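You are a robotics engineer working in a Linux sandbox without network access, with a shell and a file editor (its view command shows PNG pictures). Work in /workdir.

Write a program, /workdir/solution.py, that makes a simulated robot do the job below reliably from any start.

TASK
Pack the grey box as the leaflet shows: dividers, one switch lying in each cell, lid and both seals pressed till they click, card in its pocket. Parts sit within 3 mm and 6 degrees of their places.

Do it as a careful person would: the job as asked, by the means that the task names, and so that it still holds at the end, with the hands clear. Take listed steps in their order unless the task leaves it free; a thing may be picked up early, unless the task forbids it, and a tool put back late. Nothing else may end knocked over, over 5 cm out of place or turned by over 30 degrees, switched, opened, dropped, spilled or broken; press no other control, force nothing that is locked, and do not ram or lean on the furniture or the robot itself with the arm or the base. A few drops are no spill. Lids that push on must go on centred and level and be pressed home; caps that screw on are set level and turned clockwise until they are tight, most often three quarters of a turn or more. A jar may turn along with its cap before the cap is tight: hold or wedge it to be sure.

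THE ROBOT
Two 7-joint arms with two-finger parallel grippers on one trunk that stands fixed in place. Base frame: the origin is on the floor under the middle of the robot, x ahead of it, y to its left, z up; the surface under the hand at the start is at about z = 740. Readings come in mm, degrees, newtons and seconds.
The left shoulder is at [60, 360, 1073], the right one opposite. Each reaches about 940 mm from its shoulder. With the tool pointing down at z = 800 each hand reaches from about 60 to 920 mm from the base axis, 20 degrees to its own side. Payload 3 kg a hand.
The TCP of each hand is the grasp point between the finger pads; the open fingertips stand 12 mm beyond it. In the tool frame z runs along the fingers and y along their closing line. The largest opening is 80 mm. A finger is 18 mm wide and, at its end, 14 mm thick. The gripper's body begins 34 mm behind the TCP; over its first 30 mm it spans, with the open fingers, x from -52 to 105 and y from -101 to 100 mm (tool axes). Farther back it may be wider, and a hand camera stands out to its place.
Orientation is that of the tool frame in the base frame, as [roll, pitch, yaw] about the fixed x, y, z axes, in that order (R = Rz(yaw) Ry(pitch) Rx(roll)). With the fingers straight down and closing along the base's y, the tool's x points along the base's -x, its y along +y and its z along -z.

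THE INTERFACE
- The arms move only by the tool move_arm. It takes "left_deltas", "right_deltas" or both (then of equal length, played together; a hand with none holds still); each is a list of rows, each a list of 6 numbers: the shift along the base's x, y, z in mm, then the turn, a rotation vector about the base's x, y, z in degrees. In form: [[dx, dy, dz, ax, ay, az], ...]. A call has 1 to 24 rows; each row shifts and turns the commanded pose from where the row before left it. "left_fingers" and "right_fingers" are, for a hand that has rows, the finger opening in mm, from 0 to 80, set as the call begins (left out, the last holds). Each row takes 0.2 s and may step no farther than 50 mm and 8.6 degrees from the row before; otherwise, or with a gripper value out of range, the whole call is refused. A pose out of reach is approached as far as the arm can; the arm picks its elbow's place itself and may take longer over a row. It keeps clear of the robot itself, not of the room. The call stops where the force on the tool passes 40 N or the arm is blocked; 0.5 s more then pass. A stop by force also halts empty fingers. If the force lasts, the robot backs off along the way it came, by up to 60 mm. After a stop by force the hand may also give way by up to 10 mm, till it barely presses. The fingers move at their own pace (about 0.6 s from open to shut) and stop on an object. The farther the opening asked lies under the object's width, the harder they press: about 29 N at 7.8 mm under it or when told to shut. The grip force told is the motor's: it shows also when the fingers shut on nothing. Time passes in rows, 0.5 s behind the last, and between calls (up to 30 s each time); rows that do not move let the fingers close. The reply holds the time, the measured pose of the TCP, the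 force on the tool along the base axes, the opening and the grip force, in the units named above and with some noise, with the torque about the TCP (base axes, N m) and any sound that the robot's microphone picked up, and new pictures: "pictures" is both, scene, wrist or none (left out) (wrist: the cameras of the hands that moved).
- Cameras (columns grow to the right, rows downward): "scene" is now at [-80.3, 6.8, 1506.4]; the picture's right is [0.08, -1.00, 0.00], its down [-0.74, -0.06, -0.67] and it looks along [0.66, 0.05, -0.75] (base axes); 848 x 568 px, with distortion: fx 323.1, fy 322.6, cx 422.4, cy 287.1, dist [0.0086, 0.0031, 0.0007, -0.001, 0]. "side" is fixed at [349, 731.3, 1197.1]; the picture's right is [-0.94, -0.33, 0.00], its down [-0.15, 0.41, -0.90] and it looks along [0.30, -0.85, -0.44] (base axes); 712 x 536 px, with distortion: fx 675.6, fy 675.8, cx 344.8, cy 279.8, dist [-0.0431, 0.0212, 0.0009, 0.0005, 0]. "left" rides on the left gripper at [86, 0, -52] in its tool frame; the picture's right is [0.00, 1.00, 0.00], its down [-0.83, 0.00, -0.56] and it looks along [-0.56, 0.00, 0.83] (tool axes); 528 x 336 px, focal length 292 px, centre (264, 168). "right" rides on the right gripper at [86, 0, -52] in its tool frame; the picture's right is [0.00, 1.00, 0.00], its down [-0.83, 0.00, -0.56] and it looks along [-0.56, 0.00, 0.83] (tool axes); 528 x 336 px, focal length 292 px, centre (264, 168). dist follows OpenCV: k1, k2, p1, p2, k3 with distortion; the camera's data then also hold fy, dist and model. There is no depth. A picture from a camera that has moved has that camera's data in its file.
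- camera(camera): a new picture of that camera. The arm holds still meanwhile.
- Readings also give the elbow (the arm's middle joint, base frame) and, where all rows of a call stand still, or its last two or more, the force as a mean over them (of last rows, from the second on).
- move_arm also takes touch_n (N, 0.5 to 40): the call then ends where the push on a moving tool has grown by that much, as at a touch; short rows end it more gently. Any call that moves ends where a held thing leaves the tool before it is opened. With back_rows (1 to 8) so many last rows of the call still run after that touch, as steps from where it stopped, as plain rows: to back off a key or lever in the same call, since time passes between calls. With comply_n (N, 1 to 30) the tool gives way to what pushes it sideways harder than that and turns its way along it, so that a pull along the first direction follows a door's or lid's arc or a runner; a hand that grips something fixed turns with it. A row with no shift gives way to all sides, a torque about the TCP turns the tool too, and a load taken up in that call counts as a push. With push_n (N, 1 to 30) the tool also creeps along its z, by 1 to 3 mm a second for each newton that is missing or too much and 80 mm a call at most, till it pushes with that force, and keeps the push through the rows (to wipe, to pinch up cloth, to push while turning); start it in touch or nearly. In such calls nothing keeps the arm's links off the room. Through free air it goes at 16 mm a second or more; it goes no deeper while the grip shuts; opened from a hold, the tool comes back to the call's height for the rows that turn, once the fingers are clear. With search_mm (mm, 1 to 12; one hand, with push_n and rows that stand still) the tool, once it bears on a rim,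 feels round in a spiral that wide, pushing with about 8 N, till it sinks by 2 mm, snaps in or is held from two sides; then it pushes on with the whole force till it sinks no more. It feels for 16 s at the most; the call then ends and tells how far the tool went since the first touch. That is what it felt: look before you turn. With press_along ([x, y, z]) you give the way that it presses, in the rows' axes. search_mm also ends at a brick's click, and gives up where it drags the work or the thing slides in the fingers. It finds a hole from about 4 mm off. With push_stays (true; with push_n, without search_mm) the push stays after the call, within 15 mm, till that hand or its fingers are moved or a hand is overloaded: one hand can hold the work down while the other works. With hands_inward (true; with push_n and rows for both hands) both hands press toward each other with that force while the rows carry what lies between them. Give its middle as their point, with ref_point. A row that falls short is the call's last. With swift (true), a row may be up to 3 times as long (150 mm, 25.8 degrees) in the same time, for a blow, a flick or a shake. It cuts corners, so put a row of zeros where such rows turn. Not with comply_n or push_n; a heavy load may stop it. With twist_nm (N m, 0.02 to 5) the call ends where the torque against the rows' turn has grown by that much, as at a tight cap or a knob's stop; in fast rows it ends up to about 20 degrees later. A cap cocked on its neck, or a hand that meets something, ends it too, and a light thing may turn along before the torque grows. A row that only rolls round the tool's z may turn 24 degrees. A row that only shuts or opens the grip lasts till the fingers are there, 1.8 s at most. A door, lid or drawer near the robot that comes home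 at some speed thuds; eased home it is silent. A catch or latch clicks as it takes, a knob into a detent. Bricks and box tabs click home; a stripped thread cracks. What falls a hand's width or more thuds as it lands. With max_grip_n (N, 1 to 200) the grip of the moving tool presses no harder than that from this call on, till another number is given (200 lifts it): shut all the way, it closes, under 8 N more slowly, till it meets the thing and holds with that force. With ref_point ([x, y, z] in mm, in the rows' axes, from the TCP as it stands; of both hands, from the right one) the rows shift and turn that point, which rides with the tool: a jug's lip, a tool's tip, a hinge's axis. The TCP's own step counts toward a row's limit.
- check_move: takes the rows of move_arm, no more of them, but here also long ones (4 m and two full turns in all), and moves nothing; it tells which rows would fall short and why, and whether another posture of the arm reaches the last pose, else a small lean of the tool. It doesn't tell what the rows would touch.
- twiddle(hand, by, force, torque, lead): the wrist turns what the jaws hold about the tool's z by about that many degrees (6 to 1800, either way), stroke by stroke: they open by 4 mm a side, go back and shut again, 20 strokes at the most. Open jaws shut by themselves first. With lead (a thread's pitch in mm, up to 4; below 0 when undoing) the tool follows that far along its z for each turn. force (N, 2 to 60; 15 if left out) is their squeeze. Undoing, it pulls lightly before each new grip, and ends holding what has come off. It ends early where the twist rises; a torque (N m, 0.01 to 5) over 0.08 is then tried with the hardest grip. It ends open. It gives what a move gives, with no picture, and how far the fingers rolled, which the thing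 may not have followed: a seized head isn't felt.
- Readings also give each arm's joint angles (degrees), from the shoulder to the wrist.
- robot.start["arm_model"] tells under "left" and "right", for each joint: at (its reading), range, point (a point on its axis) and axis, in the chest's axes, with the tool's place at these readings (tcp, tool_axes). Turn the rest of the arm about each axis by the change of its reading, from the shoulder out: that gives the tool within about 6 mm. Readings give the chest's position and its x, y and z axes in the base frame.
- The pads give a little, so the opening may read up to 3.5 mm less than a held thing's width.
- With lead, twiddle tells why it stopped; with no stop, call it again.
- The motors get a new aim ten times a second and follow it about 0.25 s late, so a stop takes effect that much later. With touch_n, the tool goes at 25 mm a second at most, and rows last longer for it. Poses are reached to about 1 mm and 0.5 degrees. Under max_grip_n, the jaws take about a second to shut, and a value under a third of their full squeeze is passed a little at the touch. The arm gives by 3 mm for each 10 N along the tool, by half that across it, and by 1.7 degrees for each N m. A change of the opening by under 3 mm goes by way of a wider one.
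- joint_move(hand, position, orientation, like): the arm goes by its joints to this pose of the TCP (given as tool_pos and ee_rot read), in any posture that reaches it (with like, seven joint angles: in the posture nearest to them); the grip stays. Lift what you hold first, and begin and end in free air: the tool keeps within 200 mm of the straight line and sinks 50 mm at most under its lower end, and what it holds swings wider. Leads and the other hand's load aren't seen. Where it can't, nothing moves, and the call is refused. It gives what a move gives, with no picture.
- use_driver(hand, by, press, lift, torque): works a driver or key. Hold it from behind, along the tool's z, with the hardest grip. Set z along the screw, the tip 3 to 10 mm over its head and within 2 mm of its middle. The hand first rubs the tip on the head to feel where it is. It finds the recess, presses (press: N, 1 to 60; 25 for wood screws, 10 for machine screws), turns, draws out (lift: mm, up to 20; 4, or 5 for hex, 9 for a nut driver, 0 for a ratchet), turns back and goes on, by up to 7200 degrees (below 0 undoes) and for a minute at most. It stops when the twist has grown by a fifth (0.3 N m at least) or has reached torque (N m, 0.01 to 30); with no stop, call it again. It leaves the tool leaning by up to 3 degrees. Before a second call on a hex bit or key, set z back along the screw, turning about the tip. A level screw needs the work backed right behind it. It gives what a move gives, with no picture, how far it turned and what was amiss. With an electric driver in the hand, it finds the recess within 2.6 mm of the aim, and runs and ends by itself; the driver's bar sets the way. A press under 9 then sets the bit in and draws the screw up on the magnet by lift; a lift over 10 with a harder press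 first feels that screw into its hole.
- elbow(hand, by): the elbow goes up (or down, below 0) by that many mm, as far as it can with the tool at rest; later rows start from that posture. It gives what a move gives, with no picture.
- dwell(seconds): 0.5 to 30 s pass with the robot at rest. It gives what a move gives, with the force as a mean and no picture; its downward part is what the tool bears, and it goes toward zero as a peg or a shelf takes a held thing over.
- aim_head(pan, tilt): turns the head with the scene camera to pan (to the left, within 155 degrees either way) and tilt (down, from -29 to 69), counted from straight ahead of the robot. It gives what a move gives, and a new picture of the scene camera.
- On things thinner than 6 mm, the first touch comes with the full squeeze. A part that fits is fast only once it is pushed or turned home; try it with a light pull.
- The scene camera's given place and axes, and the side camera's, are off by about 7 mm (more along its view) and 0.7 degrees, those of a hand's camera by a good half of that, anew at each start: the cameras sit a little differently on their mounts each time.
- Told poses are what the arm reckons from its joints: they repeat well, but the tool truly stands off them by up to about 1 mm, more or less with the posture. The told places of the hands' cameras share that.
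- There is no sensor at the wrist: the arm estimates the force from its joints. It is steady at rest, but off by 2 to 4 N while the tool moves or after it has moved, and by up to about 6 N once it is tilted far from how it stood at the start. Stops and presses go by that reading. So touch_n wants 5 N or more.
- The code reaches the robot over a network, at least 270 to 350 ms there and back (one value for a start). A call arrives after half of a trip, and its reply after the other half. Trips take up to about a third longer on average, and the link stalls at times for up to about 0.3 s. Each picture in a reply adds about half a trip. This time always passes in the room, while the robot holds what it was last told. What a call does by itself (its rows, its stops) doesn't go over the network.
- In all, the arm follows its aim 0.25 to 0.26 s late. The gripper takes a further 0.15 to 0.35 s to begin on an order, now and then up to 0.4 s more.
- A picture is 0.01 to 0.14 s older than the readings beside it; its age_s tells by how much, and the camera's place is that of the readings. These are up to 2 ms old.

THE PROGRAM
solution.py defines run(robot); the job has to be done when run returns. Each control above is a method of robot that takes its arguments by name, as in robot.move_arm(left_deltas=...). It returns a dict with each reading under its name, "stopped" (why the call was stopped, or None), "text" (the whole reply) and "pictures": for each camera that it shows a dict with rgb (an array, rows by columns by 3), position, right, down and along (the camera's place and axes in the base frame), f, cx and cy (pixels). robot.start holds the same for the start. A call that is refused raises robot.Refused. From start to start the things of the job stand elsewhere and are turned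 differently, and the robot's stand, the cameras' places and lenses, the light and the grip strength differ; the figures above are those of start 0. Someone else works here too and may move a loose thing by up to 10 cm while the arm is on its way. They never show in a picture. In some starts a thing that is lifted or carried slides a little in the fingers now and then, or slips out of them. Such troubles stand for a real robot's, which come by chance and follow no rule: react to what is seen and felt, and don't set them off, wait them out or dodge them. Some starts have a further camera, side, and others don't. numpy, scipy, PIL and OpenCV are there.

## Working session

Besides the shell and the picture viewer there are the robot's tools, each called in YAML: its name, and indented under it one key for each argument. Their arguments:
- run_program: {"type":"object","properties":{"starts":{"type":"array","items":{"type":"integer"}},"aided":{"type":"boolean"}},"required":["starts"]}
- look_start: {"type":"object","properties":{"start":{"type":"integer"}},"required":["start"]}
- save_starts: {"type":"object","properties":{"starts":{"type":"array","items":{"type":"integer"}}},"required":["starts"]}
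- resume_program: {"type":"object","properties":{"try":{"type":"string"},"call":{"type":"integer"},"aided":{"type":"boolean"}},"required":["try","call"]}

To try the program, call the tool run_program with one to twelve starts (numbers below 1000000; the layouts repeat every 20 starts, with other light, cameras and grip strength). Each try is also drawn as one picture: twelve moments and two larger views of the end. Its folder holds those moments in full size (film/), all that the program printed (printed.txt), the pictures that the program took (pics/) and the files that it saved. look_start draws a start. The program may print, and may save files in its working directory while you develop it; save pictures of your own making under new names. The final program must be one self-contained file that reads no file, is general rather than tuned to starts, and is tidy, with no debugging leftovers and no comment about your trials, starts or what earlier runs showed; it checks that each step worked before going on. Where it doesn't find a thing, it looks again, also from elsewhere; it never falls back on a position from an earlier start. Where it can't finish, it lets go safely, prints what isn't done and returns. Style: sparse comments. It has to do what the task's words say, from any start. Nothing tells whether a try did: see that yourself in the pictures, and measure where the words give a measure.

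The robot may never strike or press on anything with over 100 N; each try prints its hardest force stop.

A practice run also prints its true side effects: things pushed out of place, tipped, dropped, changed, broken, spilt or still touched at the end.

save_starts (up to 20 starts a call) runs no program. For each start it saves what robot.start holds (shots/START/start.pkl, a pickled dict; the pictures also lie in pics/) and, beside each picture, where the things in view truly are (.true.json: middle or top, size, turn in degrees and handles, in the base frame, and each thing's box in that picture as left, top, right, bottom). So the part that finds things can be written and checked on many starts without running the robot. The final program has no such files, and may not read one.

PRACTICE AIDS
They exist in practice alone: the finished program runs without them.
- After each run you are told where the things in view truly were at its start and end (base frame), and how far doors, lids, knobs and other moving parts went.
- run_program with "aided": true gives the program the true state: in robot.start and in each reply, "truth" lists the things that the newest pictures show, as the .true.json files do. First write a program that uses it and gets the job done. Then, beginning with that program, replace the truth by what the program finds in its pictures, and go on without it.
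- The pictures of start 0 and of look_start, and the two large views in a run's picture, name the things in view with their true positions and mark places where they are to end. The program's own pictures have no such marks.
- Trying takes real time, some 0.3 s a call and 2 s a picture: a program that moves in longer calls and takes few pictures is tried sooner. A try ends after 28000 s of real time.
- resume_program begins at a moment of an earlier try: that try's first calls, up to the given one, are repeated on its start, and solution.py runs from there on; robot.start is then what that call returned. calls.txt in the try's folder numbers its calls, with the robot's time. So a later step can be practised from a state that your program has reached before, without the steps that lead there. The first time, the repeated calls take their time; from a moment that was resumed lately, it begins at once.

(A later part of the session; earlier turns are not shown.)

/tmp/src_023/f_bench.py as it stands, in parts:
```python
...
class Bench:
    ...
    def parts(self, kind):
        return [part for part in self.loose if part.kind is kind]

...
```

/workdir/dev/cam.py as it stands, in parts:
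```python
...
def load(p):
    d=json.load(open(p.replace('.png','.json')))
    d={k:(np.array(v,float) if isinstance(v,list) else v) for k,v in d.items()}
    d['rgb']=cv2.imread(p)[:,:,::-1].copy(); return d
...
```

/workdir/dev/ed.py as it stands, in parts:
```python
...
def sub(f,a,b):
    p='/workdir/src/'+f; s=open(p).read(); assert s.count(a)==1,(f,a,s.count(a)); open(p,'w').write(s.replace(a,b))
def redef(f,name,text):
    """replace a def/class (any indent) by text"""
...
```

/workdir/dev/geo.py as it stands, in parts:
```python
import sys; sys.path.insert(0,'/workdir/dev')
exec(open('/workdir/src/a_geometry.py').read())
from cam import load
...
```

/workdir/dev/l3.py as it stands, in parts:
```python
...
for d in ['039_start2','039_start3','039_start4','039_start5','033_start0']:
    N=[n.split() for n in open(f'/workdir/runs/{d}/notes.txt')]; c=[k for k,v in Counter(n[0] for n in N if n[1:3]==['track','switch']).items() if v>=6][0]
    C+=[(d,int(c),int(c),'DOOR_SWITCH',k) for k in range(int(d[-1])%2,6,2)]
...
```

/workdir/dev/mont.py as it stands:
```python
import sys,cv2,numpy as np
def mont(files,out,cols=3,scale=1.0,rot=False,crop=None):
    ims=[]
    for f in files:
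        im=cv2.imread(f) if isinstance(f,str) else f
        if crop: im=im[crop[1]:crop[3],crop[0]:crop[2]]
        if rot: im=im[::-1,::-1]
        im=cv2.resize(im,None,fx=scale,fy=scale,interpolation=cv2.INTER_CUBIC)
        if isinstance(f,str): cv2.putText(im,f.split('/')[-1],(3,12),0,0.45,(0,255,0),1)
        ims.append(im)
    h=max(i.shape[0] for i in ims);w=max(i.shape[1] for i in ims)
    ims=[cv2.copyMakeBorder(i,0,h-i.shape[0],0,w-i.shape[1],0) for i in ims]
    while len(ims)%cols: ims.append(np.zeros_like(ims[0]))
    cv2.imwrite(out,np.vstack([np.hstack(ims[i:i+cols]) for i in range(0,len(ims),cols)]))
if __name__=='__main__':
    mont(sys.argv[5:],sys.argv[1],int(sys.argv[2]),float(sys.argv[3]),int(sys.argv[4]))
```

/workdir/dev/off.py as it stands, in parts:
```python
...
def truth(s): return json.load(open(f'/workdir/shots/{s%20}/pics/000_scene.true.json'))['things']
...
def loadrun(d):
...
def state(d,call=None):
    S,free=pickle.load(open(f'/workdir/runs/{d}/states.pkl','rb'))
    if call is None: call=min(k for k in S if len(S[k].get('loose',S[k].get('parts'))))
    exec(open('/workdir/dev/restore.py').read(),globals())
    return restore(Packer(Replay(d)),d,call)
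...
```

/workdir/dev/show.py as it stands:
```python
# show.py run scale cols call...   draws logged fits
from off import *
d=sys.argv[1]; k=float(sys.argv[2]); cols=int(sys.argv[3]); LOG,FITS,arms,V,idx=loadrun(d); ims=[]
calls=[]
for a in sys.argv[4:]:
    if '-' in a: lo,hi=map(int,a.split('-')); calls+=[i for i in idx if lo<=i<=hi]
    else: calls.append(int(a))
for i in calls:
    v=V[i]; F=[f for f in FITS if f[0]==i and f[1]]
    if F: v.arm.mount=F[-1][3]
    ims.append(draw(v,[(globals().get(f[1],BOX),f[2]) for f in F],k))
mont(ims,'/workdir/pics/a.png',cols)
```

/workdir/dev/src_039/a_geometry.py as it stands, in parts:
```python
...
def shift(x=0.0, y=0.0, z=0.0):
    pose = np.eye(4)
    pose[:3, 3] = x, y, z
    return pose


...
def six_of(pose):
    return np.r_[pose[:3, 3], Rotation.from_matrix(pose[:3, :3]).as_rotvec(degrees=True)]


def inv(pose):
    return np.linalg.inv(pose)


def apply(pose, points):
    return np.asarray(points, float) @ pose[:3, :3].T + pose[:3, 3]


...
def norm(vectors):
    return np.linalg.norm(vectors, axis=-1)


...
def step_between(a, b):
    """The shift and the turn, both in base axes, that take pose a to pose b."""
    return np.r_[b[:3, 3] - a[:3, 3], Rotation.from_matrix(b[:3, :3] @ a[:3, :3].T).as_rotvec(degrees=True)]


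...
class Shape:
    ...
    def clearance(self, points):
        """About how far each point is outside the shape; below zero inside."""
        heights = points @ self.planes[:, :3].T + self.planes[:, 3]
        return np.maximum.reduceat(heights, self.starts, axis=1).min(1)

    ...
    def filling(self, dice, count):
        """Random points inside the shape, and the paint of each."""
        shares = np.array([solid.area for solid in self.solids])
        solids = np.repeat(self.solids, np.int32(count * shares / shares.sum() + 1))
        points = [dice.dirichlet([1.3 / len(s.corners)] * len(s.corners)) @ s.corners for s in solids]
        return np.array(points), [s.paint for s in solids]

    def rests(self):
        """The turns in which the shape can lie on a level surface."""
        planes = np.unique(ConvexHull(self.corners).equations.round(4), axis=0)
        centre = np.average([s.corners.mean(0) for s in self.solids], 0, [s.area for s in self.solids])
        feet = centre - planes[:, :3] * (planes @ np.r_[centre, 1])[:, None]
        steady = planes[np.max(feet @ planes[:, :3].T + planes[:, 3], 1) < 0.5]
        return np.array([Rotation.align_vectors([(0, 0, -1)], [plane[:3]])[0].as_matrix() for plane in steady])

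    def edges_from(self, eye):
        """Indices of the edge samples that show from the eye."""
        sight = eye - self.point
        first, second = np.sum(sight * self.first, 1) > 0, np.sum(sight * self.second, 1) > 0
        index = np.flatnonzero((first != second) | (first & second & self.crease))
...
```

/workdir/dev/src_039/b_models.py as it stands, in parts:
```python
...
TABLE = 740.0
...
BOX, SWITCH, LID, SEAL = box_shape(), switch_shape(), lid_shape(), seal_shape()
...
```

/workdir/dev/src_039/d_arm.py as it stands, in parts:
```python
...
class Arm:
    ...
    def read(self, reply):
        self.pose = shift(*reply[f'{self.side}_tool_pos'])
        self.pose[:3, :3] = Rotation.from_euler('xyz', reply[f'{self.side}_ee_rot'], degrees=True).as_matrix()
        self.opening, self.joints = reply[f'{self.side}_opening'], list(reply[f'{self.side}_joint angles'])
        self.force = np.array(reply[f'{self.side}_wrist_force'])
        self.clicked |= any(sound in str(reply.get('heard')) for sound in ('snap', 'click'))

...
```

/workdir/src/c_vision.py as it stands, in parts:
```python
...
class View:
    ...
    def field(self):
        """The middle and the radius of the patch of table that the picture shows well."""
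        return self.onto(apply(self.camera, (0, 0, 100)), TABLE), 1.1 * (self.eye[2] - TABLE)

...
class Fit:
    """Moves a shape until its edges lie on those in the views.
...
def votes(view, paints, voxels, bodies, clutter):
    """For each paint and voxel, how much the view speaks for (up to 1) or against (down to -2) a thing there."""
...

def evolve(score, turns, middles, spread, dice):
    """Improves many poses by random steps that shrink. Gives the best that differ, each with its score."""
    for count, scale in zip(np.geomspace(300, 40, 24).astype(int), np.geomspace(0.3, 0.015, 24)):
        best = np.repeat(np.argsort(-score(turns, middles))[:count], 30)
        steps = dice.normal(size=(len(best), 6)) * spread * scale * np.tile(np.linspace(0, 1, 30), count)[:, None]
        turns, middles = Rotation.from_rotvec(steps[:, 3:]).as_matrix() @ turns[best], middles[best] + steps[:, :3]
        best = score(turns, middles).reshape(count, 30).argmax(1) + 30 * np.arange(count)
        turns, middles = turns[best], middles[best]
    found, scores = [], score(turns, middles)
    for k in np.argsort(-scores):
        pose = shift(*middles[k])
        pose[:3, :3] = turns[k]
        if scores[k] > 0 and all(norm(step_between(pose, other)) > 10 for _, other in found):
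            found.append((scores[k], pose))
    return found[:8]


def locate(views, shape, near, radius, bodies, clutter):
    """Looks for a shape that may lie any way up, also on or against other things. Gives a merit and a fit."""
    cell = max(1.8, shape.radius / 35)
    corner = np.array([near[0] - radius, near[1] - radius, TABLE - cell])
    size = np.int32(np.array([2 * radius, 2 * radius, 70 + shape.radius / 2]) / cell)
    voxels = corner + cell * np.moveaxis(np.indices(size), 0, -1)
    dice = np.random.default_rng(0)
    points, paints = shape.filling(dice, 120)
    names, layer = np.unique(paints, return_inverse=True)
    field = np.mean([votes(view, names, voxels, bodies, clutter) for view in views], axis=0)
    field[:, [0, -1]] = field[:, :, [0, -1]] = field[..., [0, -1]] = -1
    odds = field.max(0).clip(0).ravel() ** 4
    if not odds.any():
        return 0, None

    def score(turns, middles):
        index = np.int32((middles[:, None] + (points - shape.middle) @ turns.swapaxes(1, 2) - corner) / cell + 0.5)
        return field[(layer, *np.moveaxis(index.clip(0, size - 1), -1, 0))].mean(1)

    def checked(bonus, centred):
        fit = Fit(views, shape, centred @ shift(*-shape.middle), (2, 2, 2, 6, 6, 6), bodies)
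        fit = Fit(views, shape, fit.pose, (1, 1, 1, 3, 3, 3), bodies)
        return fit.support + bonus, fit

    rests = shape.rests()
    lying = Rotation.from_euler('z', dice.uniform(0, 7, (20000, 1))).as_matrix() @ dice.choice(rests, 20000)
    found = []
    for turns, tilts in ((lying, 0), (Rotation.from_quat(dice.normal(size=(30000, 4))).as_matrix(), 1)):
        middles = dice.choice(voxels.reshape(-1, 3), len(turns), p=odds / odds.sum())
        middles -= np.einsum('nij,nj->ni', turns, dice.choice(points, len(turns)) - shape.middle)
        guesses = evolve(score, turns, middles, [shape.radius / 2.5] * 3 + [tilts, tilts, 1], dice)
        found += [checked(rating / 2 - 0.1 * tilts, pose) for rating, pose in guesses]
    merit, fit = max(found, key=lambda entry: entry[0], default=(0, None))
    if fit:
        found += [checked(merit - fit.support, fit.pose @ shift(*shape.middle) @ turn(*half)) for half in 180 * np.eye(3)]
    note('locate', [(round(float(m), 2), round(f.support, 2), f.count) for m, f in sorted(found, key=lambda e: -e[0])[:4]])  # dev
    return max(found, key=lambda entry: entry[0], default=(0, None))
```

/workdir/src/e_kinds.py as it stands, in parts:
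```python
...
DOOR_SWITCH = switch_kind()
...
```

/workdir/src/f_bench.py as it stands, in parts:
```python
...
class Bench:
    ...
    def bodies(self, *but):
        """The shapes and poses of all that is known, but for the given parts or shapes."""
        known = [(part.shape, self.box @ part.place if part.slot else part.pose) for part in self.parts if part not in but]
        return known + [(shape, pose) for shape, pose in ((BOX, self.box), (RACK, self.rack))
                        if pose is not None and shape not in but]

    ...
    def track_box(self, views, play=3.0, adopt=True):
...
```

```bash
cd /workdir/dev && cat > e1.py <<'EOF'
from ed import *
redef('c_vision.py','evolve','''
def evolve(score, turns, middles, spread, dice):
    """Improves many poses by random steps that shrink. Gives the best that differ, each with its score."""
    for count, scale in zip(np.geomspace(300, 40, 24).astype(int), np.geomspace(0.3, 0.015, 24)):
        order = np.argsort(-score(turns, middles))
        niches = np.c_[1.5 * turns.reshape(-1, 9), middles / spread[0]][order].round()
        best = order[np.sort(np.unique(niches, axis=0, return_index=True)[1])[:count]]
        steps = (dice.normal(size=(len(best), 30, 6)) * spread * scale * np.linspace(0, 1, 30)[:, None]).reshape(-1, 6)
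        turns = Rotation.from_rotvec(steps[:, 3:]).as_matrix() @ turns[best.repeat(30)]
        middles = middles[best.repeat(30)] + steps[:, :3]
        best = score(turns, middles).reshape(-1, 30).argmax(1) + 30 * np.arange(len(best))
        turns, middles = turns[best], middles[best]
    found, scores = [], score(turns, middles)
    for k in np.argsort(-scores):
        pose = shift(*middles[k])
        pose[:3, :3] = turns[k]
        if scores[k] > 0 and all(norm(step_between(pose, other)) > 15 for _, other in found):
            found.append((scores[k], pose))
    return found[:10]
''')
sub('c_vision.py','''    field[:, [0, -1]] = field''','''    for body, pose in bodies:
        local = apply(inv(pose), voxels)
        within = np.all((local > body.corners.min(0)) & (local < body.corners.max(0)), -1)
        within[within] = body.clearance(local[within]) < -0.5
        field[:, within] = -2
    field[:, [0, -1]] = field''')
sub('c_vision.py','''        guesses = evolve(score, turns, middles, [shape.radius / 2.5] * 3 + [tilts, tilts, 1], dice)''','''        if not tilts:
            middles[:, 2] = TABLE + 3 - np.min(turns[:, 2] @ (shape.corners - shape.middle).T, 1)
        guesses = evolve(score, turns, middles, np.r_[shape.radius / 2.5 * np.array([1, 1, tilts]), tilts, tilts, 1], dice)''')
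EOF
python3 e1.py && time python3 l3.py
```

```text
043_start1 3 None 5s merit 0.94 sup 0.80 n 305 | err 0.6 tilt 179/180 yaw 0
043_start1 10 None 5s merit 0.71 sup 0.52 n 229 | err 11.1 tilt 83/180 yaw -104
043_start1 17 None 4s merit 0.99 sup 0.81 n 355 | err 0.4 tilt 179/180 yaw 0
039_start2 194 0 5s merit 1.06 sup 0.89 n 407 | err 1.3 tilt 1/0 yaw 0
039_start2 194 2 5s merit 0.82 sup 0.64 n 338 | err 7.3 tilt 3/0 yaw -9
039_start2 194 4 4s merit 0.81 sup 0.64 n 341 | err 17.8 tilt 174/0 yaw 178
039_start3 211 1 5s merit 1.06 sup 0.89 n 380 | err 0.8 tilt 1/0 yaw 0
039_start3 211 3 5s merit 1.05 sup 0.87 n 387 | err 1.1 tilt 1/0 yaw 0
039_start3 211 5 5s merit 1.00 sup 0.83 n 368 | err 1.4 tilt 2/0 yaw 0
039_start4 213 0 5s merit 0.94 sup 0.78 n 416 | err 1.2 tilt 1/0 yaw 1
039_start4 213 2 5s merit 0.94 sup 0.78 n 402 | err 1.3 tilt 1/0 yaw 0
039_start4 213 4 5s merit 0.93 sup 0.80 n 385 | err 0.6 tilt 2/0 yaw 0
039_start5 246 1 5s merit 1.04 sup 0.87 n 378 | err 0.2 tilt 1/0 yaw 0
039_start5 246 3 5s merit 1.09 sup 0.92 n 301 | err 0.4 tilt 1/0 yaw 0
039_start5 246 5 5s merit 0.82 sup 0.72 n 386 | err 2.1 tilt 7/0 yaw -1
033_start0 272 0 5s merit 0.59 sup 0.39 n 490 | err 15.5 tilt 68/0 yaw -49
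033_start0 272 2 5s merit 0.99 sup 0.81 n 411 | err 1.8 tilt 0/0 yaw 0
033_start0 272 4 5s merit 0.90 sup 0.78 n 382 | err 1.4 tilt 3/0 yaw 0
real	1m37.181s
user	2m41.279s
sys	0m6.315s
```

```bash
cd /workdir/dev && cat > e1.py <<'EOF'
from ed import *
sub('c_vision.py','''    def checked(bonus, centred):
        fit = Fit(views, shape, centred @ shift(*-shape.middle), (2, 2, 2, 6, 6, 6), bodies)''','''    def checked(bonus, centred, tilts=True):
        fit = Fit(views, shape, centred @ shift(*-shape.middle), (2, 2, 2, 6, 6, 6) if tilts else (5, 5, 2, 1, 1, 9), bodies)''')
sub('c_vision.py','''checked(rating / 2 - 0.1 * tilts, pose) for''','''checked(rating / 2 - 0.1 * tilts, pose, tilts) for''')
EOF
python3 e1.py && time python3 l3.py; python3 show.py 043_start1 1 3 8 9 10 >/dev/null; cp pics/a.png pics/a1.png; python3 show.py 033_start0 1 3 270 271 272 > /dev/null; python3 -c "
import cv2,numpy as np
cv2.imwrite('pics/b.png',np.vstack([cv2.imread('pics/a1.png'),cv2.imread('pics/a.png')]))"
```

```text
043_start1 3 None 4s merit 0.94 sup 0.80 n 305 | err 0.6 tilt 179/180 yaw 0
043_start1 10 None 4s merit 0.73 sup 0.54 n 222 | err 7.5 tilt 69/180 yaw -131
043_start1 17 None 4s merit 0.99 sup 0.81 n 355 | err 0.4 tilt 179/180 yaw 0
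039_start2 194 0 5s merit 1.06 sup 0.89 n 407 | err 1.3 tilt 1/0 yaw 0
039_start2 194 2 5s merit 1.07 sup 0.89 n 363 | err 1.5 tilt 1/0 yaw 0
039_start2 194 4 5s merit 1.05 sup 0.88 n 361 | err 1.3 tilt 1/0 yaw 0
039_start3 211 1 5s merit 1.06 sup 0.89 n 380 | err 0.8 tilt 1/0 yaw 0
039_start3 211 3 5s merit 1.05 sup 0.87 n 388 | err 1.1 tilt 0/0 yaw 0
039_start3 211 5 5s merit 1.00 sup 0.83 n 367 | err 1.4 tilt 2/0 yaw 0
039_start4 213 0 5s merit 0.95 sup 0.79 n 417 | err 1.3 tilt 1/0 yaw 1
039_start4 213 2 5s merit 0.94 sup 0.79 n 399 | err 1.4 tilt 1/0 yaw 0
039_start4 213 4 5s merit 0.96 sup 0.82 n 376 | err 0.8 tilt 0/0 yaw 0
039_start5 246 1 5s merit 1.04 sup 0.87 n 379 | err 0.3 tilt 1/0 yaw 0
039_start5 246 3 5s merit 1.09 sup 0.92 n 300 | err 0.4 tilt 0/0 yaw 0
039_start5 246 5 5s merit 0.82 sup 0.72 n 386 | err 2.1 tilt 7/0 yaw -1
033_start0 272 0 5s merit 0.57 sup 0.39 n 373 | err 18.8 tilt 77/0 yaw -141
033_start0 272 2 5s merit 0.98 sup 0.81 n 411 | err 1.8 tilt 0/0 yaw 0
033_start0 272 4 5s merit 0.90 sup 0.78 n 382 | err 1.4 tilt 3/0 yaw 0
real	1m38.605s
user	2m43.945s
sys	0m5.973s
cp: cannot stat 'pics/a.png': No such file or directory
[ WARN:0@0.005] global loadsave.cpp:275 findDecoder imread_('pics/a1.png'): can't open/read file: check file path/integrity
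[ WARN:0@0.005] global loadsave.cpp:275 findDecoder imread_('pics/a.png'): can't open/read file: check file path/integrity
Traceback (most recent call last):
  File "<string>", line 3, in <module>
    cv2.imwrite('pics/b.png',np.vstack([cv2.imread('pics/a1.png'),cv2.imread('pics/a.png')]))
    ~~~~~~~~~~~^^^^^^^^^^^^^^^^^^^^^^^^^^^^^^^^^^^^^^^^^^^^^^^^^^^^^^^^^^^^^^^^^^^^^^^^^^^^^^
cv2.error: OpenCV(4.12.0) :-1: error: (-5:Bad argument) in function 'imwrite'
> Overload resolution failed:
>  - img data type = object is not supported
>  - Expected Ptr<cv::UMat> for argument 'img'
```

```bash
cd /workdir/dev && cat show.py; python3 show.py 043_start1 1 3 8 9 10 >/dev/null; cp ../pics/a.png ../pics/a1.png; python3 show.py 033_start0 1 3 270 271 272 > /dev/null; python3 -c "
import cv2,numpy as np
cv2.imwrite('../pics/b.png',np.vstack([cv2.imread('../pics/a1.png'),cv2.imread('../pics/a.png')]))"
```

```text
# show.py run scale cols call...   draws logged fits
from off import *
d=sys.argv[1]; k=float(sys.argv[2]); cols=int(sys.argv[3]); LOG,FITS,arms,V,idx=loadrun(d); ims=[]
calls=[]
for a in sys.argv[4:]:
    if '-' in a: lo,hi=map(int,a.split('-')); calls+=[i for i in idx if lo<=i<=hi]
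    else: calls.append(int(a))
for i in calls:
    v=V[i]; F=[f for f in FITS if f[0]==i and f[1]]
    if F: v.arm.mount=F[-1][3]
    ims.append(draw(v,[(globals().get(f[1],BOX),f[2]) for f in F],k))
mont(ims,'/workdir/pics/a.png',cols)
```

View /workdir/pics/b.png

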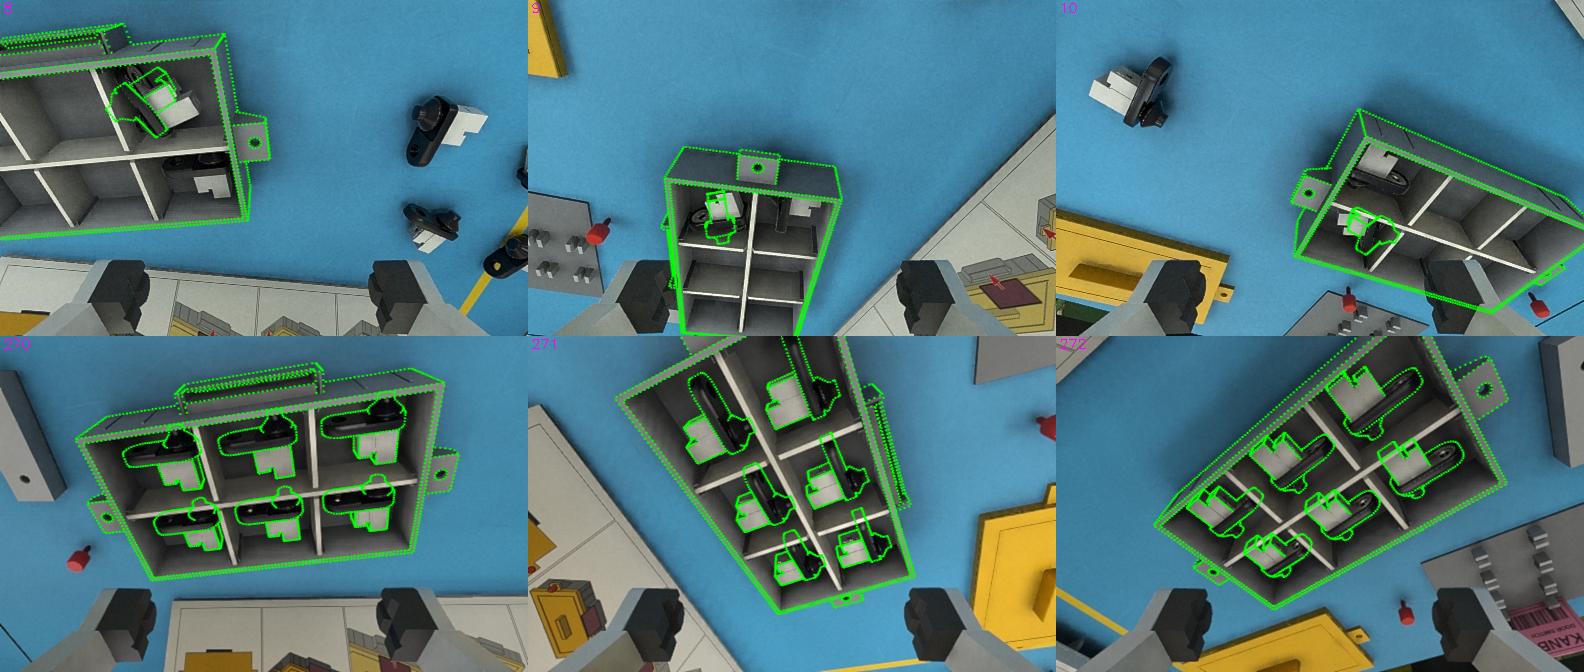

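```bash
cd /workdir/dev && cat > l4.py <<'EOF'
from off import *
import off
d,c,k=sys.argv[1],int(sys.argv[2]),int(sys.argv[3]); kind=DOOR_SWITCH
LOG,FITS,arms,V,idx=loadrun(d); P=state(d,c); b=P.bench
views=[V[i] for i in [i for i in idx if i<=c][-3:]]
for v in views: v.arm.mount=[x for x in P.arms if x.side==v.arm.side][0].mount
part=[p for p in b.parts if p.kind is kind][k]; b.parts.remove(part); print(six_of(part.place))
b.track_box(views); T=b.box@part.place
ev=off.evolve
def e2(score,*a):
    r=ev(score,*a); print('true',score(T[None,:3,:3],apply(T,SWITCH.middle)[None]))
    for s,p in r[:5]: print('  ',round(s,2),six_of(inv(b.box)@p))
    return r
off.evolve=e2
place=np.mean([v.field[0][:2] for v in views],0)
m,f=locate(views,kind.shape,place,110+kind.shape.radius,b.bodies(),b.cluttered)
pts,paints=SWITCH.filling(np.random.default_rng(0),300); paints=np.array(paints)
for v in views:
    F=votes(v,['black','white'],apply(T,pts)[:,None,None],b.bodies(),b.cluttered)[:,:,0,0]
    print([ (np.round(np.percentile(F[i][paints==n],[10,30,50,70,90]),2)) for i,n in enumerate(['black','white'])])
EOF
python3 l4.py 033_start0 272 0; python3 l4.py 039_start5 246 5
```

```text
[  0.   -28.25   4.     0.     0.     0.  ]
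box 3.00 0.91 3301 [-0.01  0.02 -0.01  0.05  0.03  0.  ]
true [0.23]
   0.43 [ -8.9  -31.54  26.51  -8.85 -67.09 -13.25]
   0.39 [ -5.87 -32.59  28.3   28.57 -64.35 -10.74]
   0.37 [-12.28 -29.24  27.57 -15.38 -89.04 -15.38]
   0.36 [-12.   -34.14  29.19  10.97 -91.2  -34.59]
   0.35 [-11.01 -34.75  28.3    9.86 -71.2  -38.61]
true [0.23]
   0.45 [ -9.43 -30.89  25.52  -0.92 -56.81 -21.48]
   0.44 [-14.93 -29.88  15.77 -13.38 127.13  -5.77]
   0.43 [-13.33 -32.35  18.34 -22.3  139.96 -24.85]
   0.43 [ -1.7  -33.05  26.82  -1.   -14.33  -6.96]
   0.42 [ -3.63 -32.75  32.72  -0.98 -57.73  -8.88]
locate [(0.57, 0.39, 373), (0.57, 0.39, 510), (0.56, 0.37, 488), (0.55, 0.36, 412)]
[array([-0.12,  0.64,  0.94,  1.  ,  1.  ]), array([-0.3 , -0.25,  1.  ,  1.  ,  1.  ])]
[array([-0.98, -0.51, -0.12,  0.44,  1.  ]), array([-0.27,  0.02,  1.  ,  1.  ,  1.  ])]
[array([-1.  , -1.  , -0.91, -0.37,  0.26]), array([-0.1 , -0.03,  1.  ,  1.  ,  1.  ])]
[  0.   -28.25   4.     0.     0.     0.  ]
box 3.00 0.90 3203 [-0.    0.02  0.01  0.06  0.01 -0.  ]
true [0.29]
   0.36 [ -21.57  -24.4    28.53  -31.1  -114.88  -63.96]
   0.35 [-18.6  -19.42  13.89  90.53 155.58  -0.  ]
   0.35 [-17.17 -21.05  26.78 -64.18 -97.86 -42.88]
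   0.35 [ -22.24  -20.06   13.27  -62.46 -164.1    15.19]
   0.34 [ -15.55  -29.79   26.78  -29.21 -109.57  -19.52]
true [0.29]
   0.41 [-14.99 -29.95  24.65 -19.79 -60.16 -62.83]
   0.4 [-19.35 -21.27  25.56 -61.68 -94.58 -68.7 ]
   0.39 [-17.41 -26.28  26.08 -28.77 -59.06 -84.49]
   0.39 [-19.12 -26.93  25.39 -23.53 -72.24 -71.77]
   0.39 [ -22.66  -22.65   25.93  -48.6  -137.71  -22.91]
locate [(0.82, 0.72, 386), (0.67, 0.51, 392), (0.63, 0.46, 300), (0.61, 0.44, 431)]
[array([-0.1 ,  0.49,  0.87,  1.  ,  1.  ]), array([-0.3, -0.2,  1. ,  1. ,  1. ])]
[array([-0.96, -0.54, -0.15,  0.21,  0.94]), array([-0.1 ,  0.75,  1.  ,  1.  ,  1.  ])]
[array([-1.  , -1.  , -0.63, -0.34,  0.23]), array([-0.1 , -0.1 ,  0.59,  1.  ,  1.  ])]
```

```bash
cd /workdir/dev && python3 -c "
from off import *
for n in ['SWITCH','SEAL','LID','CARD','SHORT']:
    r=globals()[n].rests(); print(n,len(r)); print(r[:,2].round(2).tolist()[:40])
"; python3 slips.py 23 | head -30
```

```text
SWITCH 29
[[1.0, 0.0, 0.0], [0.98, -0.2, 0.0], [0.92, 0.0, 0.38], [0.92, 0.0, -0.38], [0.92, -0.12, 0.38], [0.92, -0.12, -0.38], [0.87, 0.48, -0.0], [0.85, 0.53, 0.0], [0.81, 0.47, 0.34], [0.81, 0.47, -0.34], [0.79, 0.53, 0.33], [0.79, 0.53, -0.33], [0.0, 0.0, 1.0], [-0.0, 0.0, -1.0], [-0.0, -0.18, 0.98], [-0.0, -0.18, -0.98], [-0.02, -0.18, 0.98], [-0.02, -0.18, -0.98], [-0.02, 0.0, 1.0], [-0.02, 0.0, -1.0], [-0.29, 0.91, 0.29], [-0.29, 0.91, -0.29], [-0.31, 0.94, 0.13], [-0.31, 0.94, -0.13], [-0.32, 0.95, 0.0], [-0.48, -0.88, 0.0], [-0.64, -0.77, 0.0], [-0.64, -0.72, 0.27], [-0.64, -0.72, -0.27]]
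SEAL 42
[[1.0, 0.0, 0.0], [0.95, 0.31, 0.0], [0.95, -0.31, 0.0], [0.92, 0.0, 0.39], [0.87, 0.28, 0.39], [0.87, -0.28, 0.39], [0.81, 0.59, 0.0], [0.81, -0.59, 0.0], [0.74, 0.54, 0.39], [0.74, -0.54, 0.39], [0.59, 0.81, 0.0], [0.59, -0.81, 0.0], [0.54, 0.74, 0.39], [0.54, -0.74, 0.39], [0.31, 0.95, 0.0], [0.31, -0.95, 0.0], [0.28, 0.87, 0.39], [0.28, -0.87, 0.39], [0.0, 1.0, 0.0], [0.0, 0.92, 0.39], [0.0, 0.0, 1.0], [-0.0, 0.0, -1.0], [-0.0, -0.92, 0.39], [-0.0, -1.0, 0.0], [-0.28, 0.87, 0.39], [-0.28, -0.87, 0.39], [-0.31, 0.95, 0.0], [-0.31, -0.95, 0.0], [-0.54, 0.74, 0.39], [-0.54, -0.74, 0.39], [-0.59, 0.81, 0.0], [-0.59, -0.81, 0.0], [-0.74, 0.54, 0.39], [-0.74, -0.54, 0.39], [-0.81, 0.59, 0.0], [-0.81, -0.59, 0.0], [-0.87, 0.28, 0.39], [-0.87, -0.28, 0.39], [-0.92, 0.0, 0.39], [-0.95, 0.31, 0.0]]
LID 10
[[0.94, 0.34, -0.0], [0.94, -0.34, -0.0], [0.0, 1.0, 0.0], [0.0, 0.27, -0.96], [0.0, 0.0, 1.0], [-0.0, 0.0, -1.0], [-0.0, -0.27, -0.96], [-0.0, -1.0, 0.0], [-0.94, 0.34, -0.0], [-0.94, -0.34, -0.0]]
CARD 6
[[1.0, 0.0, 0.0], [0.0, 1.0, 0.0], [0.0, 0.0, 1.0], [-0.0, 0.0, -1.0], [-0.0, -1.0, 0.0], [-1.0, 0.0, 0.0]]
SHORT 6
[[1.0, 0.0, 0.0], [0.0, 1.0, 0.0], [0.0, 0.0, 1.0], [-0.0, 0.0, -1.0], [-0.0, -1.0, 0.0], [-1.0, 0.0, 0.0]]
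023_start1 126 ished switch dt 2.8 tcp [-278.   -7.   82.] -> (array([-247.,   19.,   11.]), 11)
023_start3 138 ished switch dt 2.3 tcp [ 191. -191.   88.] -> (array([ 186., -261.,   11.]), 0)
023_start4 151 ished switch dt 4.0 tcp [-162.   -4.   88.] -> (array([-133.,   43.,   11.]), 0)
026_start16 239 ished switch dt 3.1 tcp [ 79. -34.  77.] -> (array([ 80., -49.,  51.]), 0)
026_start16 375 ed push seal dt 4.3 tcp [ 90. -38. 114.] -> (array([ 81., -79.,   7.]), 90)
031_start13 159 ished switch dt 3.1 tcp [-126.   34.   91.] -> (array([-159.,   42.,   11.]), 0)
039_start1 111 ished switch dt 3.0 tcp [-54. -18.  89.] -> (array([-51., -30.,  15.]), 180)
039_start4 369  kanban card dt 4.0 tcp [  1. -63. 117.] -> (array([ 11., -70.,  41.]), 27)
039_start6 290 ed push seal dt 4.0 tcp [-46. -79.  90.] -> (array([ -26., -106.,   13.]), 0)
30 runs
```

```bash
cd /workdir/dev && cat > e1.py <<'EOF'
from ed import *
redef('a_geometry.py','rests','''
    def rests(self):
        """The clearly different turns in which the shape can lie on a level surface."""
        planes = ConvexHull(self.corners).equations
        centre = np.average([s.corners.mean(0) for s in self.solids], 0, [s.area for s in self.solids])
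        feet = centre - planes[:, :3] * (planes @ np.r_[centre, 1])[:, None]
        downs = []
        for down in sorted(planes[np.max(feet @ planes[:, :3].T + planes[:, 3], 1) < 0.5, :3], key=lambda n: -abs(n).max()):
            if all(down @ other < 0.75 for other in downs):
                downs.append(down)
        return [Rotation.align_vectors([(0, 0, -1)], [down])[0].as_matrix() for down in downs]
''')
redef('c_vision.py','evolve','''
def evolve(score, turns, middles, spread, dice, wanted):
    """Improves many poses by random steps that shrink. Gives the best that differ, each with its score."""
    for count, scale in zip(np.int32(wanted * np.geomspace(30, 4, 24)), np.geomspace(0.3, 0.015, 24)):
        order = np.argsort(-score(turns, middles))
        niches = np.c_[1.5 * turns.reshape(-1, 9), middles / spread[0]][order].round()
        best = order[np.sort(np.unique(niches, axis=0, return_index=True)[1])[:count]]
        steps = (dice.normal(size=(len(best), 30, 6)) * spread * scale * np.linspace(0, 1, 30)[:, None]).reshape(-1, 6)
        turns = Rotation.from_rotvec(steps[:, 3:]).as_matrix() @ turns[best.repeat(30)]
        middles = middles[best.repeat(30)] + steps[:, :3]
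        best = score(turns, middles).reshape(-1, 30).argmax(1) + 30 * np.arange(len(best))
        turns, middles = turns[best], middles[best]
    found, scores = [], score(turns, middles)
    for k in np.argsort(-scores):
        pose = shift(*middles[k])
        pose[:3, :3] = turns[k]
        if scores[k] > 0 and all(norm(step_between(pose, other)) > 15 for _, other in found):
            found.append((scores[k], pose))
    return found[:wanted]
''')
s=open('/workdir/src/c_vision.py').read()
a=s.index('    rests = shape.rests()'); b=s.index('    merit, fit = max(found')
s=s[:a]+'''    spun = Rotation.from_euler('z', dice.uniform(0, 7, (4000, 1))).as_matrix()
    tumbled = Rotation.from_quat(dice.normal(size=(30000, 4))).as_matrix()
    found = []
    for turns, tilts in [(spun @ rest, 0) for rest in shape.rests()] + [(tumbled, 1)]:
        middles = dice.choice(voxels.reshape(-1, 3), len(turns), p=odds / odds.sum())
        middles -= np.einsum('nij,nj->ni', turns, dice.choice(points, len(turns)) - shape.middle)
        if not tilts:
            middles[:, 2] = TABLE + 3 - np.min(turns[0, 2] @ (shape.corners - shape.middle).T)
        spread = np.r_[shape.radius / 2.5 * np.array([1, 1, tilts]), tilts, tilts, 1]
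        found += [checked(rating / 2 - 0.1 * tilts, pose, tilts)
                  for rating, pose in evolve(score, turns, middles, spread, dice, 10 if tilts else 3)]
'''+s[b:]
open('/workdir/src/c_vision.py','w').write(s)
EOF
python3 e1.py && time python3 l3.py
```

```text
043_start1 3 None 5s merit 0.94 sup 0.80 n 304 | err 0.6 tilt 179/180 yaw 0
043_start1 10 None 5s merit 0.98 sup 0.84 n 412 | err 0.8 tilt 178/180 yaw 0
043_start1 17 None 5s merit 0.99 sup 0.81 n 355 | err 0.4 tilt 179/180 yaw 0
039_start2 194 0 5s merit 1.06 sup 0.89 n 407 | err 1.3 tilt 1/0 yaw 0
039_start2 194 2 6s merit 1.07 sup 0.89 n 363 | err 1.5 tilt 1/0 yaw 0
039_start2 194 4 5s merit 1.04 sup 0.87 n 364 | err 1.3 tilt 1/0 yaw 0
039_start3 211 1 6s merit 1.06 sup 0.88 n 382 | err 0.8 tilt 1/0 yaw 0
039_start3 211 3 5s merit 1.05 sup 0.87 n 388 | err 1.1 tilt 0/0 yaw 0
039_start3 211 5 5s merit 1.00 sup 0.83 n 367 | err 1.3 tilt 2/0 yaw 0
039_start4 213 0 5s merit 0.95 sup 0.79 n 417 | err 1.3 tilt 1/0 yaw 0
039_start4 213 2 5s merit 0.92 sup 0.76 n 407 | err 1.3 tilt 1/0 yaw 0
039_start4 213 4 5s merit 0.96 sup 0.82 n 376 | err 0.8 tilt 0/0 yaw 0
039_start5 246 1 6s merit 1.03 sup 0.86 n 380 | err 0.3 tilt 1/0 yaw 0
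039_start5 246 3 5s merit 1.08 sup 0.92 n 300 | err 0.4 tilt 0/0 yaw 0
039_start5 246 5 5s merit 1.04 sup 0.88 n 351 | err 1.4 tilt 1/0 yaw 0
033_start0 272 0 5s merit 0.94 sup 0.80 n 358 | err 2.0 tilt 1/0 yaw 0
033_start0 272 2 6s merit 0.98 sup 0.81 n 411 | err 1.8 tilt 0/0 yaw 0
033_start0 272 4 6s merit 0.97 sup 0.81 n 377 | err 1.2 tilt 1/0 yaw 0
real	1m47.990s
user	3m4.310s
sys	0m5.381s
```

```bash
cd /workdir/dev && cat loc.py | head -30; grep -h "located" ../runs/03[1-9]*/notes.txt | head -30; for r in ../runs/03[1-9]*; do grep -H "located" $r/notes.txt | sed 's/.*runs\///; s/\/notes.txt//' | cut -c1-50; done | head -30
```

```text
# loc.py run:call:KIND ...  re-runs locate on the three views that end at call
from off import *
import off
ims=[]
for a in sys.argv[1:]:
    d,c,K=a.split(':'); c=int(c); kind=globals()[K]; LOG,FITS,arms,V,idx=loadrun(d); P=state(d,c-1); b=P.bench
    calls=[i for i in idx if i<=c][-3:]; views=[V[i] for i in calls]
    for v in views: v.arm.mount=[x for x in P.arms if x.side==v.arm.side][0].mount
    place=np.mean([v.field[0][:2] for v in views],0)
    n=off.note; off.note=lambda *a,**k:None
    if norm(place-b.box[:2,3])<130: b.track_box(views)
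    off.note=n
    t=time.time(); m,f=locate(views,kind.shape,place,110+kind.shape.radius,b.bodies(),b.cluttered)
    T=[t_ for t_ in LOG[c][2].get('truth',[]) if kind.name in t_['name'].replace('switch cover','')]
    if f:
        mid=apply(f.pose,kind.shape.middle); tr=min(T,key=lambda x:norm(mid-x['centre']),default=None)
        print(a,round(time.time()-t,1),'s',mid.round(),round(tilt_of(f.pose)),round(yaw_of(f.pose)),tr and (tr['centre'],tr['tilt'],tr['yaw']))
        for v in views:
            u=np.int32(np.clip(v.project(mid),(80,60),(448,276))); ims.append(draw(v,[(kind.shape,f.pose)],2,(u[0]-80,u[1]-60,u[0]+80,u[1]+60)))
if ims: mont(ims,'/workdir/pics/a.png',3 if len(ims)<7 else 6)
262 located lid 1.36 [367.06 192.88 740.67   0.11   0.    93.6 ]
83 located switch 1.14 [723.58 274.46 740.77  -0.37  -0.17  41.71]
162 located switch 1.17 [734.97 219.97 740.76  -0.75   0.37  66.53]
280 located switch 1.21 [ 650.25  204.89  740.77    1.03    0.04 -144.41]
391 located switch 0.92 [675.83  -8.19 747.71  -7.98   9.51 -87.13]
559 located card 1.40 [ 600.21 -148.92  741.05   90.04    3.72    4.08]
295 located switch 1.22 [ 449.82  154.65  740.07    0.24   -0.52 -150.02]
343 located switch 1.22 [ 551.06  154.96  740.      2.99   -0.39 -149.65]
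159 located switch 1.10 [720.82  -3.05 739.76  -1.3    1.53  69.95]
170 located switch 1.17 [720.89  -2.91 739.97  -0.03   0.39  69.56]
181 located switch 1.15 [720.72  -2.46 739.59   0.09  -0.22  69.38]
192 located switch 1.16 [720.91  -2.83 739.87   0.01   0.08  69.51]
130 located long divider 0.94 [ 522.81 -245.09  771.62    0.04 -179.79   -1.08]
194 located switch 1.18 [832.71 119.84 739.6   -0.29   0.41  20.42]
203 located switch 1.20 [832.8  119.96 739.8   -0.22   0.6   20.51]
212 located switch 1.19 [832.94 119.91 739.61  -0.24   0.57  20.45]
221 located switch 1.21 [833.11 119.89 740.01  -0.4    0.64  20.41]
335 located switch 0.95 [687.74  18.84 746.67 -22.16 -19.68 -87.92]
365 located switch 1.20 [624.36 -22.32 746.52 -41.36  -0.28 172.91]
228 located long divider 1.43 0.94 [ 447.28 -270.26  742.01   29.07  107.09  114.17]
374 located switch 1.28 0.90 [ 687.93   63.99  740.15    0.58    0.18 -150.19]
239 located switch 1.26 0.87 [619.64 168.78 739.9   -0.32  -0.1   53.67]
264 located switch 1 0.90 [619.44 168.42 739.6   -0.59   0.22  53.68]
434 located card 1.39 0.97 [273.     2.07 740.22  69.43  68.86  69.1 ]
459 located card 1.11 0.94 [ 451.02 -147.6   789.7  -125.02  123.62   -5.99]
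462 located card 1 0.91 [ 451.2  -147.6   789.71 -124.84  123.57   -6.21]
465 located card 1 0.92 [ 451.18 -147.58  787.08 -124.15  123.09   -7.04]
468 located card 1 0.94 [ 451.06 -147.59  786.88 -124.01  122.58   -8.2 ]
471 located card 1 0.94 [ 451.12 -147.64  786.87 -124.06  122.6    -8.19]
474 located card 1 0.94 [ 451.01 -147.66  786.79 -123.97  122.68   -7.92]
031_start10:262 located lid 1.36 [367.06 192.88 74
031_start13:83 located switch 1.14 [723.58 274.46 
031_start13:162 located switch 1.17 [734.97 219.97
031_start13:280 located switch 1.21 [ 650.25  204.
031_start13:391 located switch 0.92 [675.83  -8.19
031_start13:559 located card 1.40 [ 600.21 -148.92
031_start14:295 located switch 1.22 [ 449.82  154.
031_start14:343 located switch 1.22 [ 551.06  154.
031_start15:159 located switch 1.10 [720.82  -3.05
031_start15:170 located switch 1.17 [720.89  -2.91
031_start15:181 located switch 1.15 [720.72  -2.46
031_start15:192 located switch 1.16 [720.91  -2.83
031_start17:130 located long divider 0.94 [ 522.81
031_start9:194 located switch 1.18 [832.71 119.84 
031_start9:203 located switch 1.20 [832.8  119.96 
031_start9:212 located switch 1.19 [832.94 119.91 
031_start9:221 located switch 1.21 [833.11 119.89 
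031_start9:335 located switch 0.95 [687.74  18.84 
031_start9:365 located switch 1.20 [624.36 -22.32 
033_start15:228 located long divider 1.43 0.94 [ 4
033_start16:374 located switch 1.28 0.90 [ 687.93 
033_start18:239 located switch 1.26 0.87 [619.64 1
033_start18:264 located switch 1 0.90 [619.44 168.
033_start18:434 located card 1.39 0.97 [273.     2
033_start18:459 located card 1.11 0.94 [ 451.02 -1
033_start18:462 located card 1 0.91 [ 451.2  -147.
033_start18:465 located card 1 0.92 [ 451.18 -147.
033_start18:468 located card 1 0.94 [ 451.06 -147.
033_start18:471 located card 1 0.94 [ 451.12 -147.
033_start18:474 located card 1 0.94 [ 451.01 -147.
```

```bash
cd /workdir/dev && for r in ../runs/03[4-9]*; do grep -H "located" $r/notes.txt | sed 's/.*runs\///; s/\/notes.txt//' | cut -c1-90; done | head -30; python3 loc.py 031_start10:262:BOX_LID 031_start13:83:DOOR_SWITCH 031_start13:391:DOOR_SWITCH 031_start13:559:KANBAN 031_start17:130:LONG_DIVIDER 031_start9:335:DOOR_SWITCH 031_start9:365:DOOR_SWITCH 033_start15:228:LONG_DIVIDER 039_start4:307:KANBAN 039_start4:373:KANBAN 2>&1 | cut -c1-200
```

```text
039_start1:117 located switch 1.16 0.80 [622.92 -44.51 765.92 -38.06 175.3    0.31]
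039_start1:120 located switch 1 0.81 [622.96 -44.55 765.77 -38.16 175.32   0.67]
039_start1:123 located switch 1 0.81 [622.8  -44.58 765.86 -38.07 175.45   0.57]
039_start1:126 located switch 1 0.81 [622.79 -44.45 766.01 -38.05 175.57   0.35]
039_start1:129 located switch 1 0.81 [622.77 -44.7  766.03 -37.51 175.45   0.39]
039_start1:132 located switch 1 0.80 [622.94 -44.73 766.21 -37.87 175.25   0.06]
039_start1:135 located switch 1 0.81 [622.74 -44.56 766.03 -37.61 175.34   0.49]
039_start1:138 located switch 1 0.80 [622.78 -44.51 766.13 -37.92 175.45   0.47]
039_start1:141 located switch 1 0.79 [622.75 -44.49 765.93 -38.04 175.37   0.64]
039_start1:144 located switch 1 0.81 [622.71 -44.47 765.78 -37.55 175.46   0.53]
039_start1:147 located switch 1 0.80 [622.82 -44.51 765.9  -37.71 175.39   0.62]
039_start1:150 located switch 1 0.80 [622.74 -44.28 765.76 -37.13 175.4    0.06]
039_start2:206 located switch 1 0.88 [603.63 -94.85 744.1   -0.15   0.47 -85.  ]
039_start3:110 located switch 1 0.88 [634.16 -26.55 744.02   0.35   0.69 -84.6 ]
039_start4:130 located switch 1.11 0.84 [ 597.31  171.21  740.76    1.07    0.97 -179.88]
039_start4:307 located card 1.40 0.96 [325.42 105.62 742.14  90.52   1.73   1.47]
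039_start4:346 located card 1.40 0.96 [324.92  54.97 741.55 -89.55  -1.51   1.47]
039_start4:373 located card 1.06 0.91 [ 448.91 -129.38  759.42  -12.48  -27.19  -87.66]
039_start4:395 located card 1 0.98 [ 449.62 -108.71  744.56    4.52   -4.98  -87.36]
039_start5:192 located switch 1 0.90 [ 648.33  252.73  740.29    0.19   -0.17 -144.18]
039_start6:293 located seal 1.37 0.91 [507.31 -21.16 739.45  -0.04   1.09 145.47]
locate [(1.36, 0.95, 1145), (1.36, 0.94, 1145), (1.35, 0.94, 1145), (1.26, 0.95, 1145)]
031_start10:262:BOX_LID 8.4 s [367. 193. 753.] 0 -86 ([367.0, 193.0, 753.0], 0, -86.0)
locate [(1.19, 0.86, 513), (1.1, 0.86, 513), (1.07, 0.85, 522), (0.86, 0.64, 497)]
031_start13:83:DOOR_SWITCH 6.3 s [724. 274. 752.] 0 42 ([724.0, 274.0, 751.0], 0, 41.0)
locate [(0.98, 0.86, 306), (0.93, 0.82, 315), (0.82, 0.67, 326), (0.62, 0.47, 337)]
031_start13:391:DOOR_SWITCH 5.8 s [679. -10. 756.] 1 -83 ([679.0, -10.0, 755.0], 0, -82.0)
locate [(1.33, 0.99, 636), (1.33, 0.99, 636), (1.33, 0.99, 636), (1.33, 0.99, 636)]
031_start13:559:KANBAN 7.6 s [ 602. -174.  741.] 90 5 ([602.0, -174.0, 741.0], 90, -175.0)
locate [(1.31, 1.0, 1345), (1.31, 1.0, 1345), (1.29, 1.0, 1345), (1.22, 0.91, 1396)]
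031_start17:130:LONG_DIVIDER 10.7 s [ 497. -245.  756.] 1 -180 ([498.0, -245.0, 756.0], 0, 180.0)
locate [(1.05, 0.87, 347), (0.8, 0.65, 322), (0.73, 0.51, 448), (0.72, 0.53, 322)]
031_start9:335:DOOR_SWITCH 5.5 s [688.  19. 755.] 1 -90 ([687.0, 19.0, 755.0], 0, -90.0)
locate [(1.11, 0.88, 532), (1.09, 0.88, 532), (0.86, 0.57, 470), (0.84, 0.62, 545)]
031_start9:365:DOOR_SWITCH 6.1 s [619. -22. 756.] 27 178 ([619.0, -21.0, 757.0], 27, 177.0)
locate [(1.41, 0.93, 1293), (1.4, 0.92, 1291), (1.4, 0.92, 1291), (1.3, 0.92, 1291)]
033_start15:228:LONG_DIVIDER 10.3 s [ 455. -256.  743.] 86 151 ([455.0, -257.0, 743.0], 88, -30.0)
locate [(1.33, 0.96, 636), (1.33, 0.95, 636), (1.33, 0.95, 636), (1.33, 0.95, 636)]
039_start4:307:KANBAN 6.7 s [326.  81. 742.] 91 -178 ([326.0, 82.0, 741.0], 90, 2.0)
locate [(1.07, 0.91, 491), (1.07, 0.91, 491), (1.07, 0.91, 491), (1.07, 0.91, 491)]
039_start4:373:KANBAN 5.0 s [ 445. -119.  782.] 153 -92 ([444.0, -119.0, 781.0], 27, -92.0)
```

```bash
cd /workdir/dev && python3 -c "
from off import *
for s in range(20):
    T=truth(s); g=lambda n:[round(t['yaw']) for t in T if n in t['name']]
    print(s,g('grey'),g('card'),g('divider'),g('lid'))
print([ (t['name'],t['centre'],t['size'] if 'size' in t else '') for t in truth(0)])
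print(json.load(open('/workdir/shots/0/pics/000_scene.true.json')).keys())
print(truth(0)[0])
"
```

```text
0 [-82] [-90] [-90, -90, -90] [-90]
1 [-87, 0] [-90] [-90, -90, -90] [-84, -90]
2 [-90, 0] [-90] [-90, -90, -90] [-88, -90]
3 [-88] [-90] [-90, -90, -90] [-88, -90]
4 [-89] [-90] [-90, -90, -90] [-90]
5 [-87] [-90] [-90, -90, -90] [-93, -90]
6 [-92] [-90] [-90, -90, -90] [-89]
7 [-90] [-90] [-90, -90, -90] [-86]
8 [-90] [-90] [-90, -90, -90] [-84, -90]
9 [-90] [-90] [-90, -90, -90] [-89, -90]
10 [-93] [-90] [-90, -90, -90] [-87, -90]
11 [-91] [-90] [-90, -90, -90] [-93]
12 [-87, 0] [-90] [-90, -90, -90] [-96, -90]
13 [-85] [-90] [-90, -90, -90] [-89, -90]
14 [-90] [-90] [-90, -90, -90] [92, -90]
15 [-88] [-90] [-90, -90, -90] [-87, -90]
16 [-90] [-90] [-90, -90, -90] [-91]
17 [-90] [-90] [-90, -90, -90] [-88, -90]
18 [-90] [-90] [-90, -90, -90] [-95, -90]
19 [-79] [-90] [-90, -90, -90] [-90]
[('grey returnable box', [678.0, -49.0, 760.0], [236.0, 128.0, 40.0]), ('short divider', [519.0, -148.0, 759.0], [109.0, 3.0, 32.0]), ('short divider', [485.0, -148.0, 759.0], [109.0, 3.0, 32.0]), ('long divider', [553.0, -148.0, 759.0], [189.0, 3.0, 32.0]), ('finished switch', [596.0, 233.0, 751.0], [49.0, 43.0, 22.0]), ('finished switch', [613.0, 116.0, 751.0], [49.0, 43.0, 22.0]), ('finished switch', [688.0, 195.0, 751.0], [49.0, 43.0, 22.0]), ('finished switch', [763.0, 133.0, 751.0], [49.0, 43.0, 22.0]), ('finished switch', [775.0, 236.0, 751.0], [49.0, 43.0, 22.0]), ('finished switch', [690.0, 257.0, 751.0], [49.0, 43.0, 22.0]), ('pink kanban card', [450.0, -148.0, 768.0], [72.0, 2.0, 50.0]), ('yellow box lid', [490.0, 132.0, 753.0], [236.0, 122.0, 26.0]), ('red push seal', [521.0, -42.0, 752.0], [14.0, 14.0, 25.0]), ('red push seal', [762.0, -198.0, 752.0], [14.0, 14.0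, 25.0]), ('second cover tip', [690.0, -464.0, 758.0], ''), ('small yellow bin', [538.0, 328.0, 761.0], [48.0, 80.0, 42.0])]
dict_keys(['time_s', 'things'])
{'name': 'grey returnable box', 'centre': [678.0, -49.0, 760.0], 'size': [236.0, 128.0, 40.0], 'yaw': -82.0, 'tilt': 0, 'foot_top_z': [740.0, 780.0], 'box': [421, 251, 494, 289]}
```

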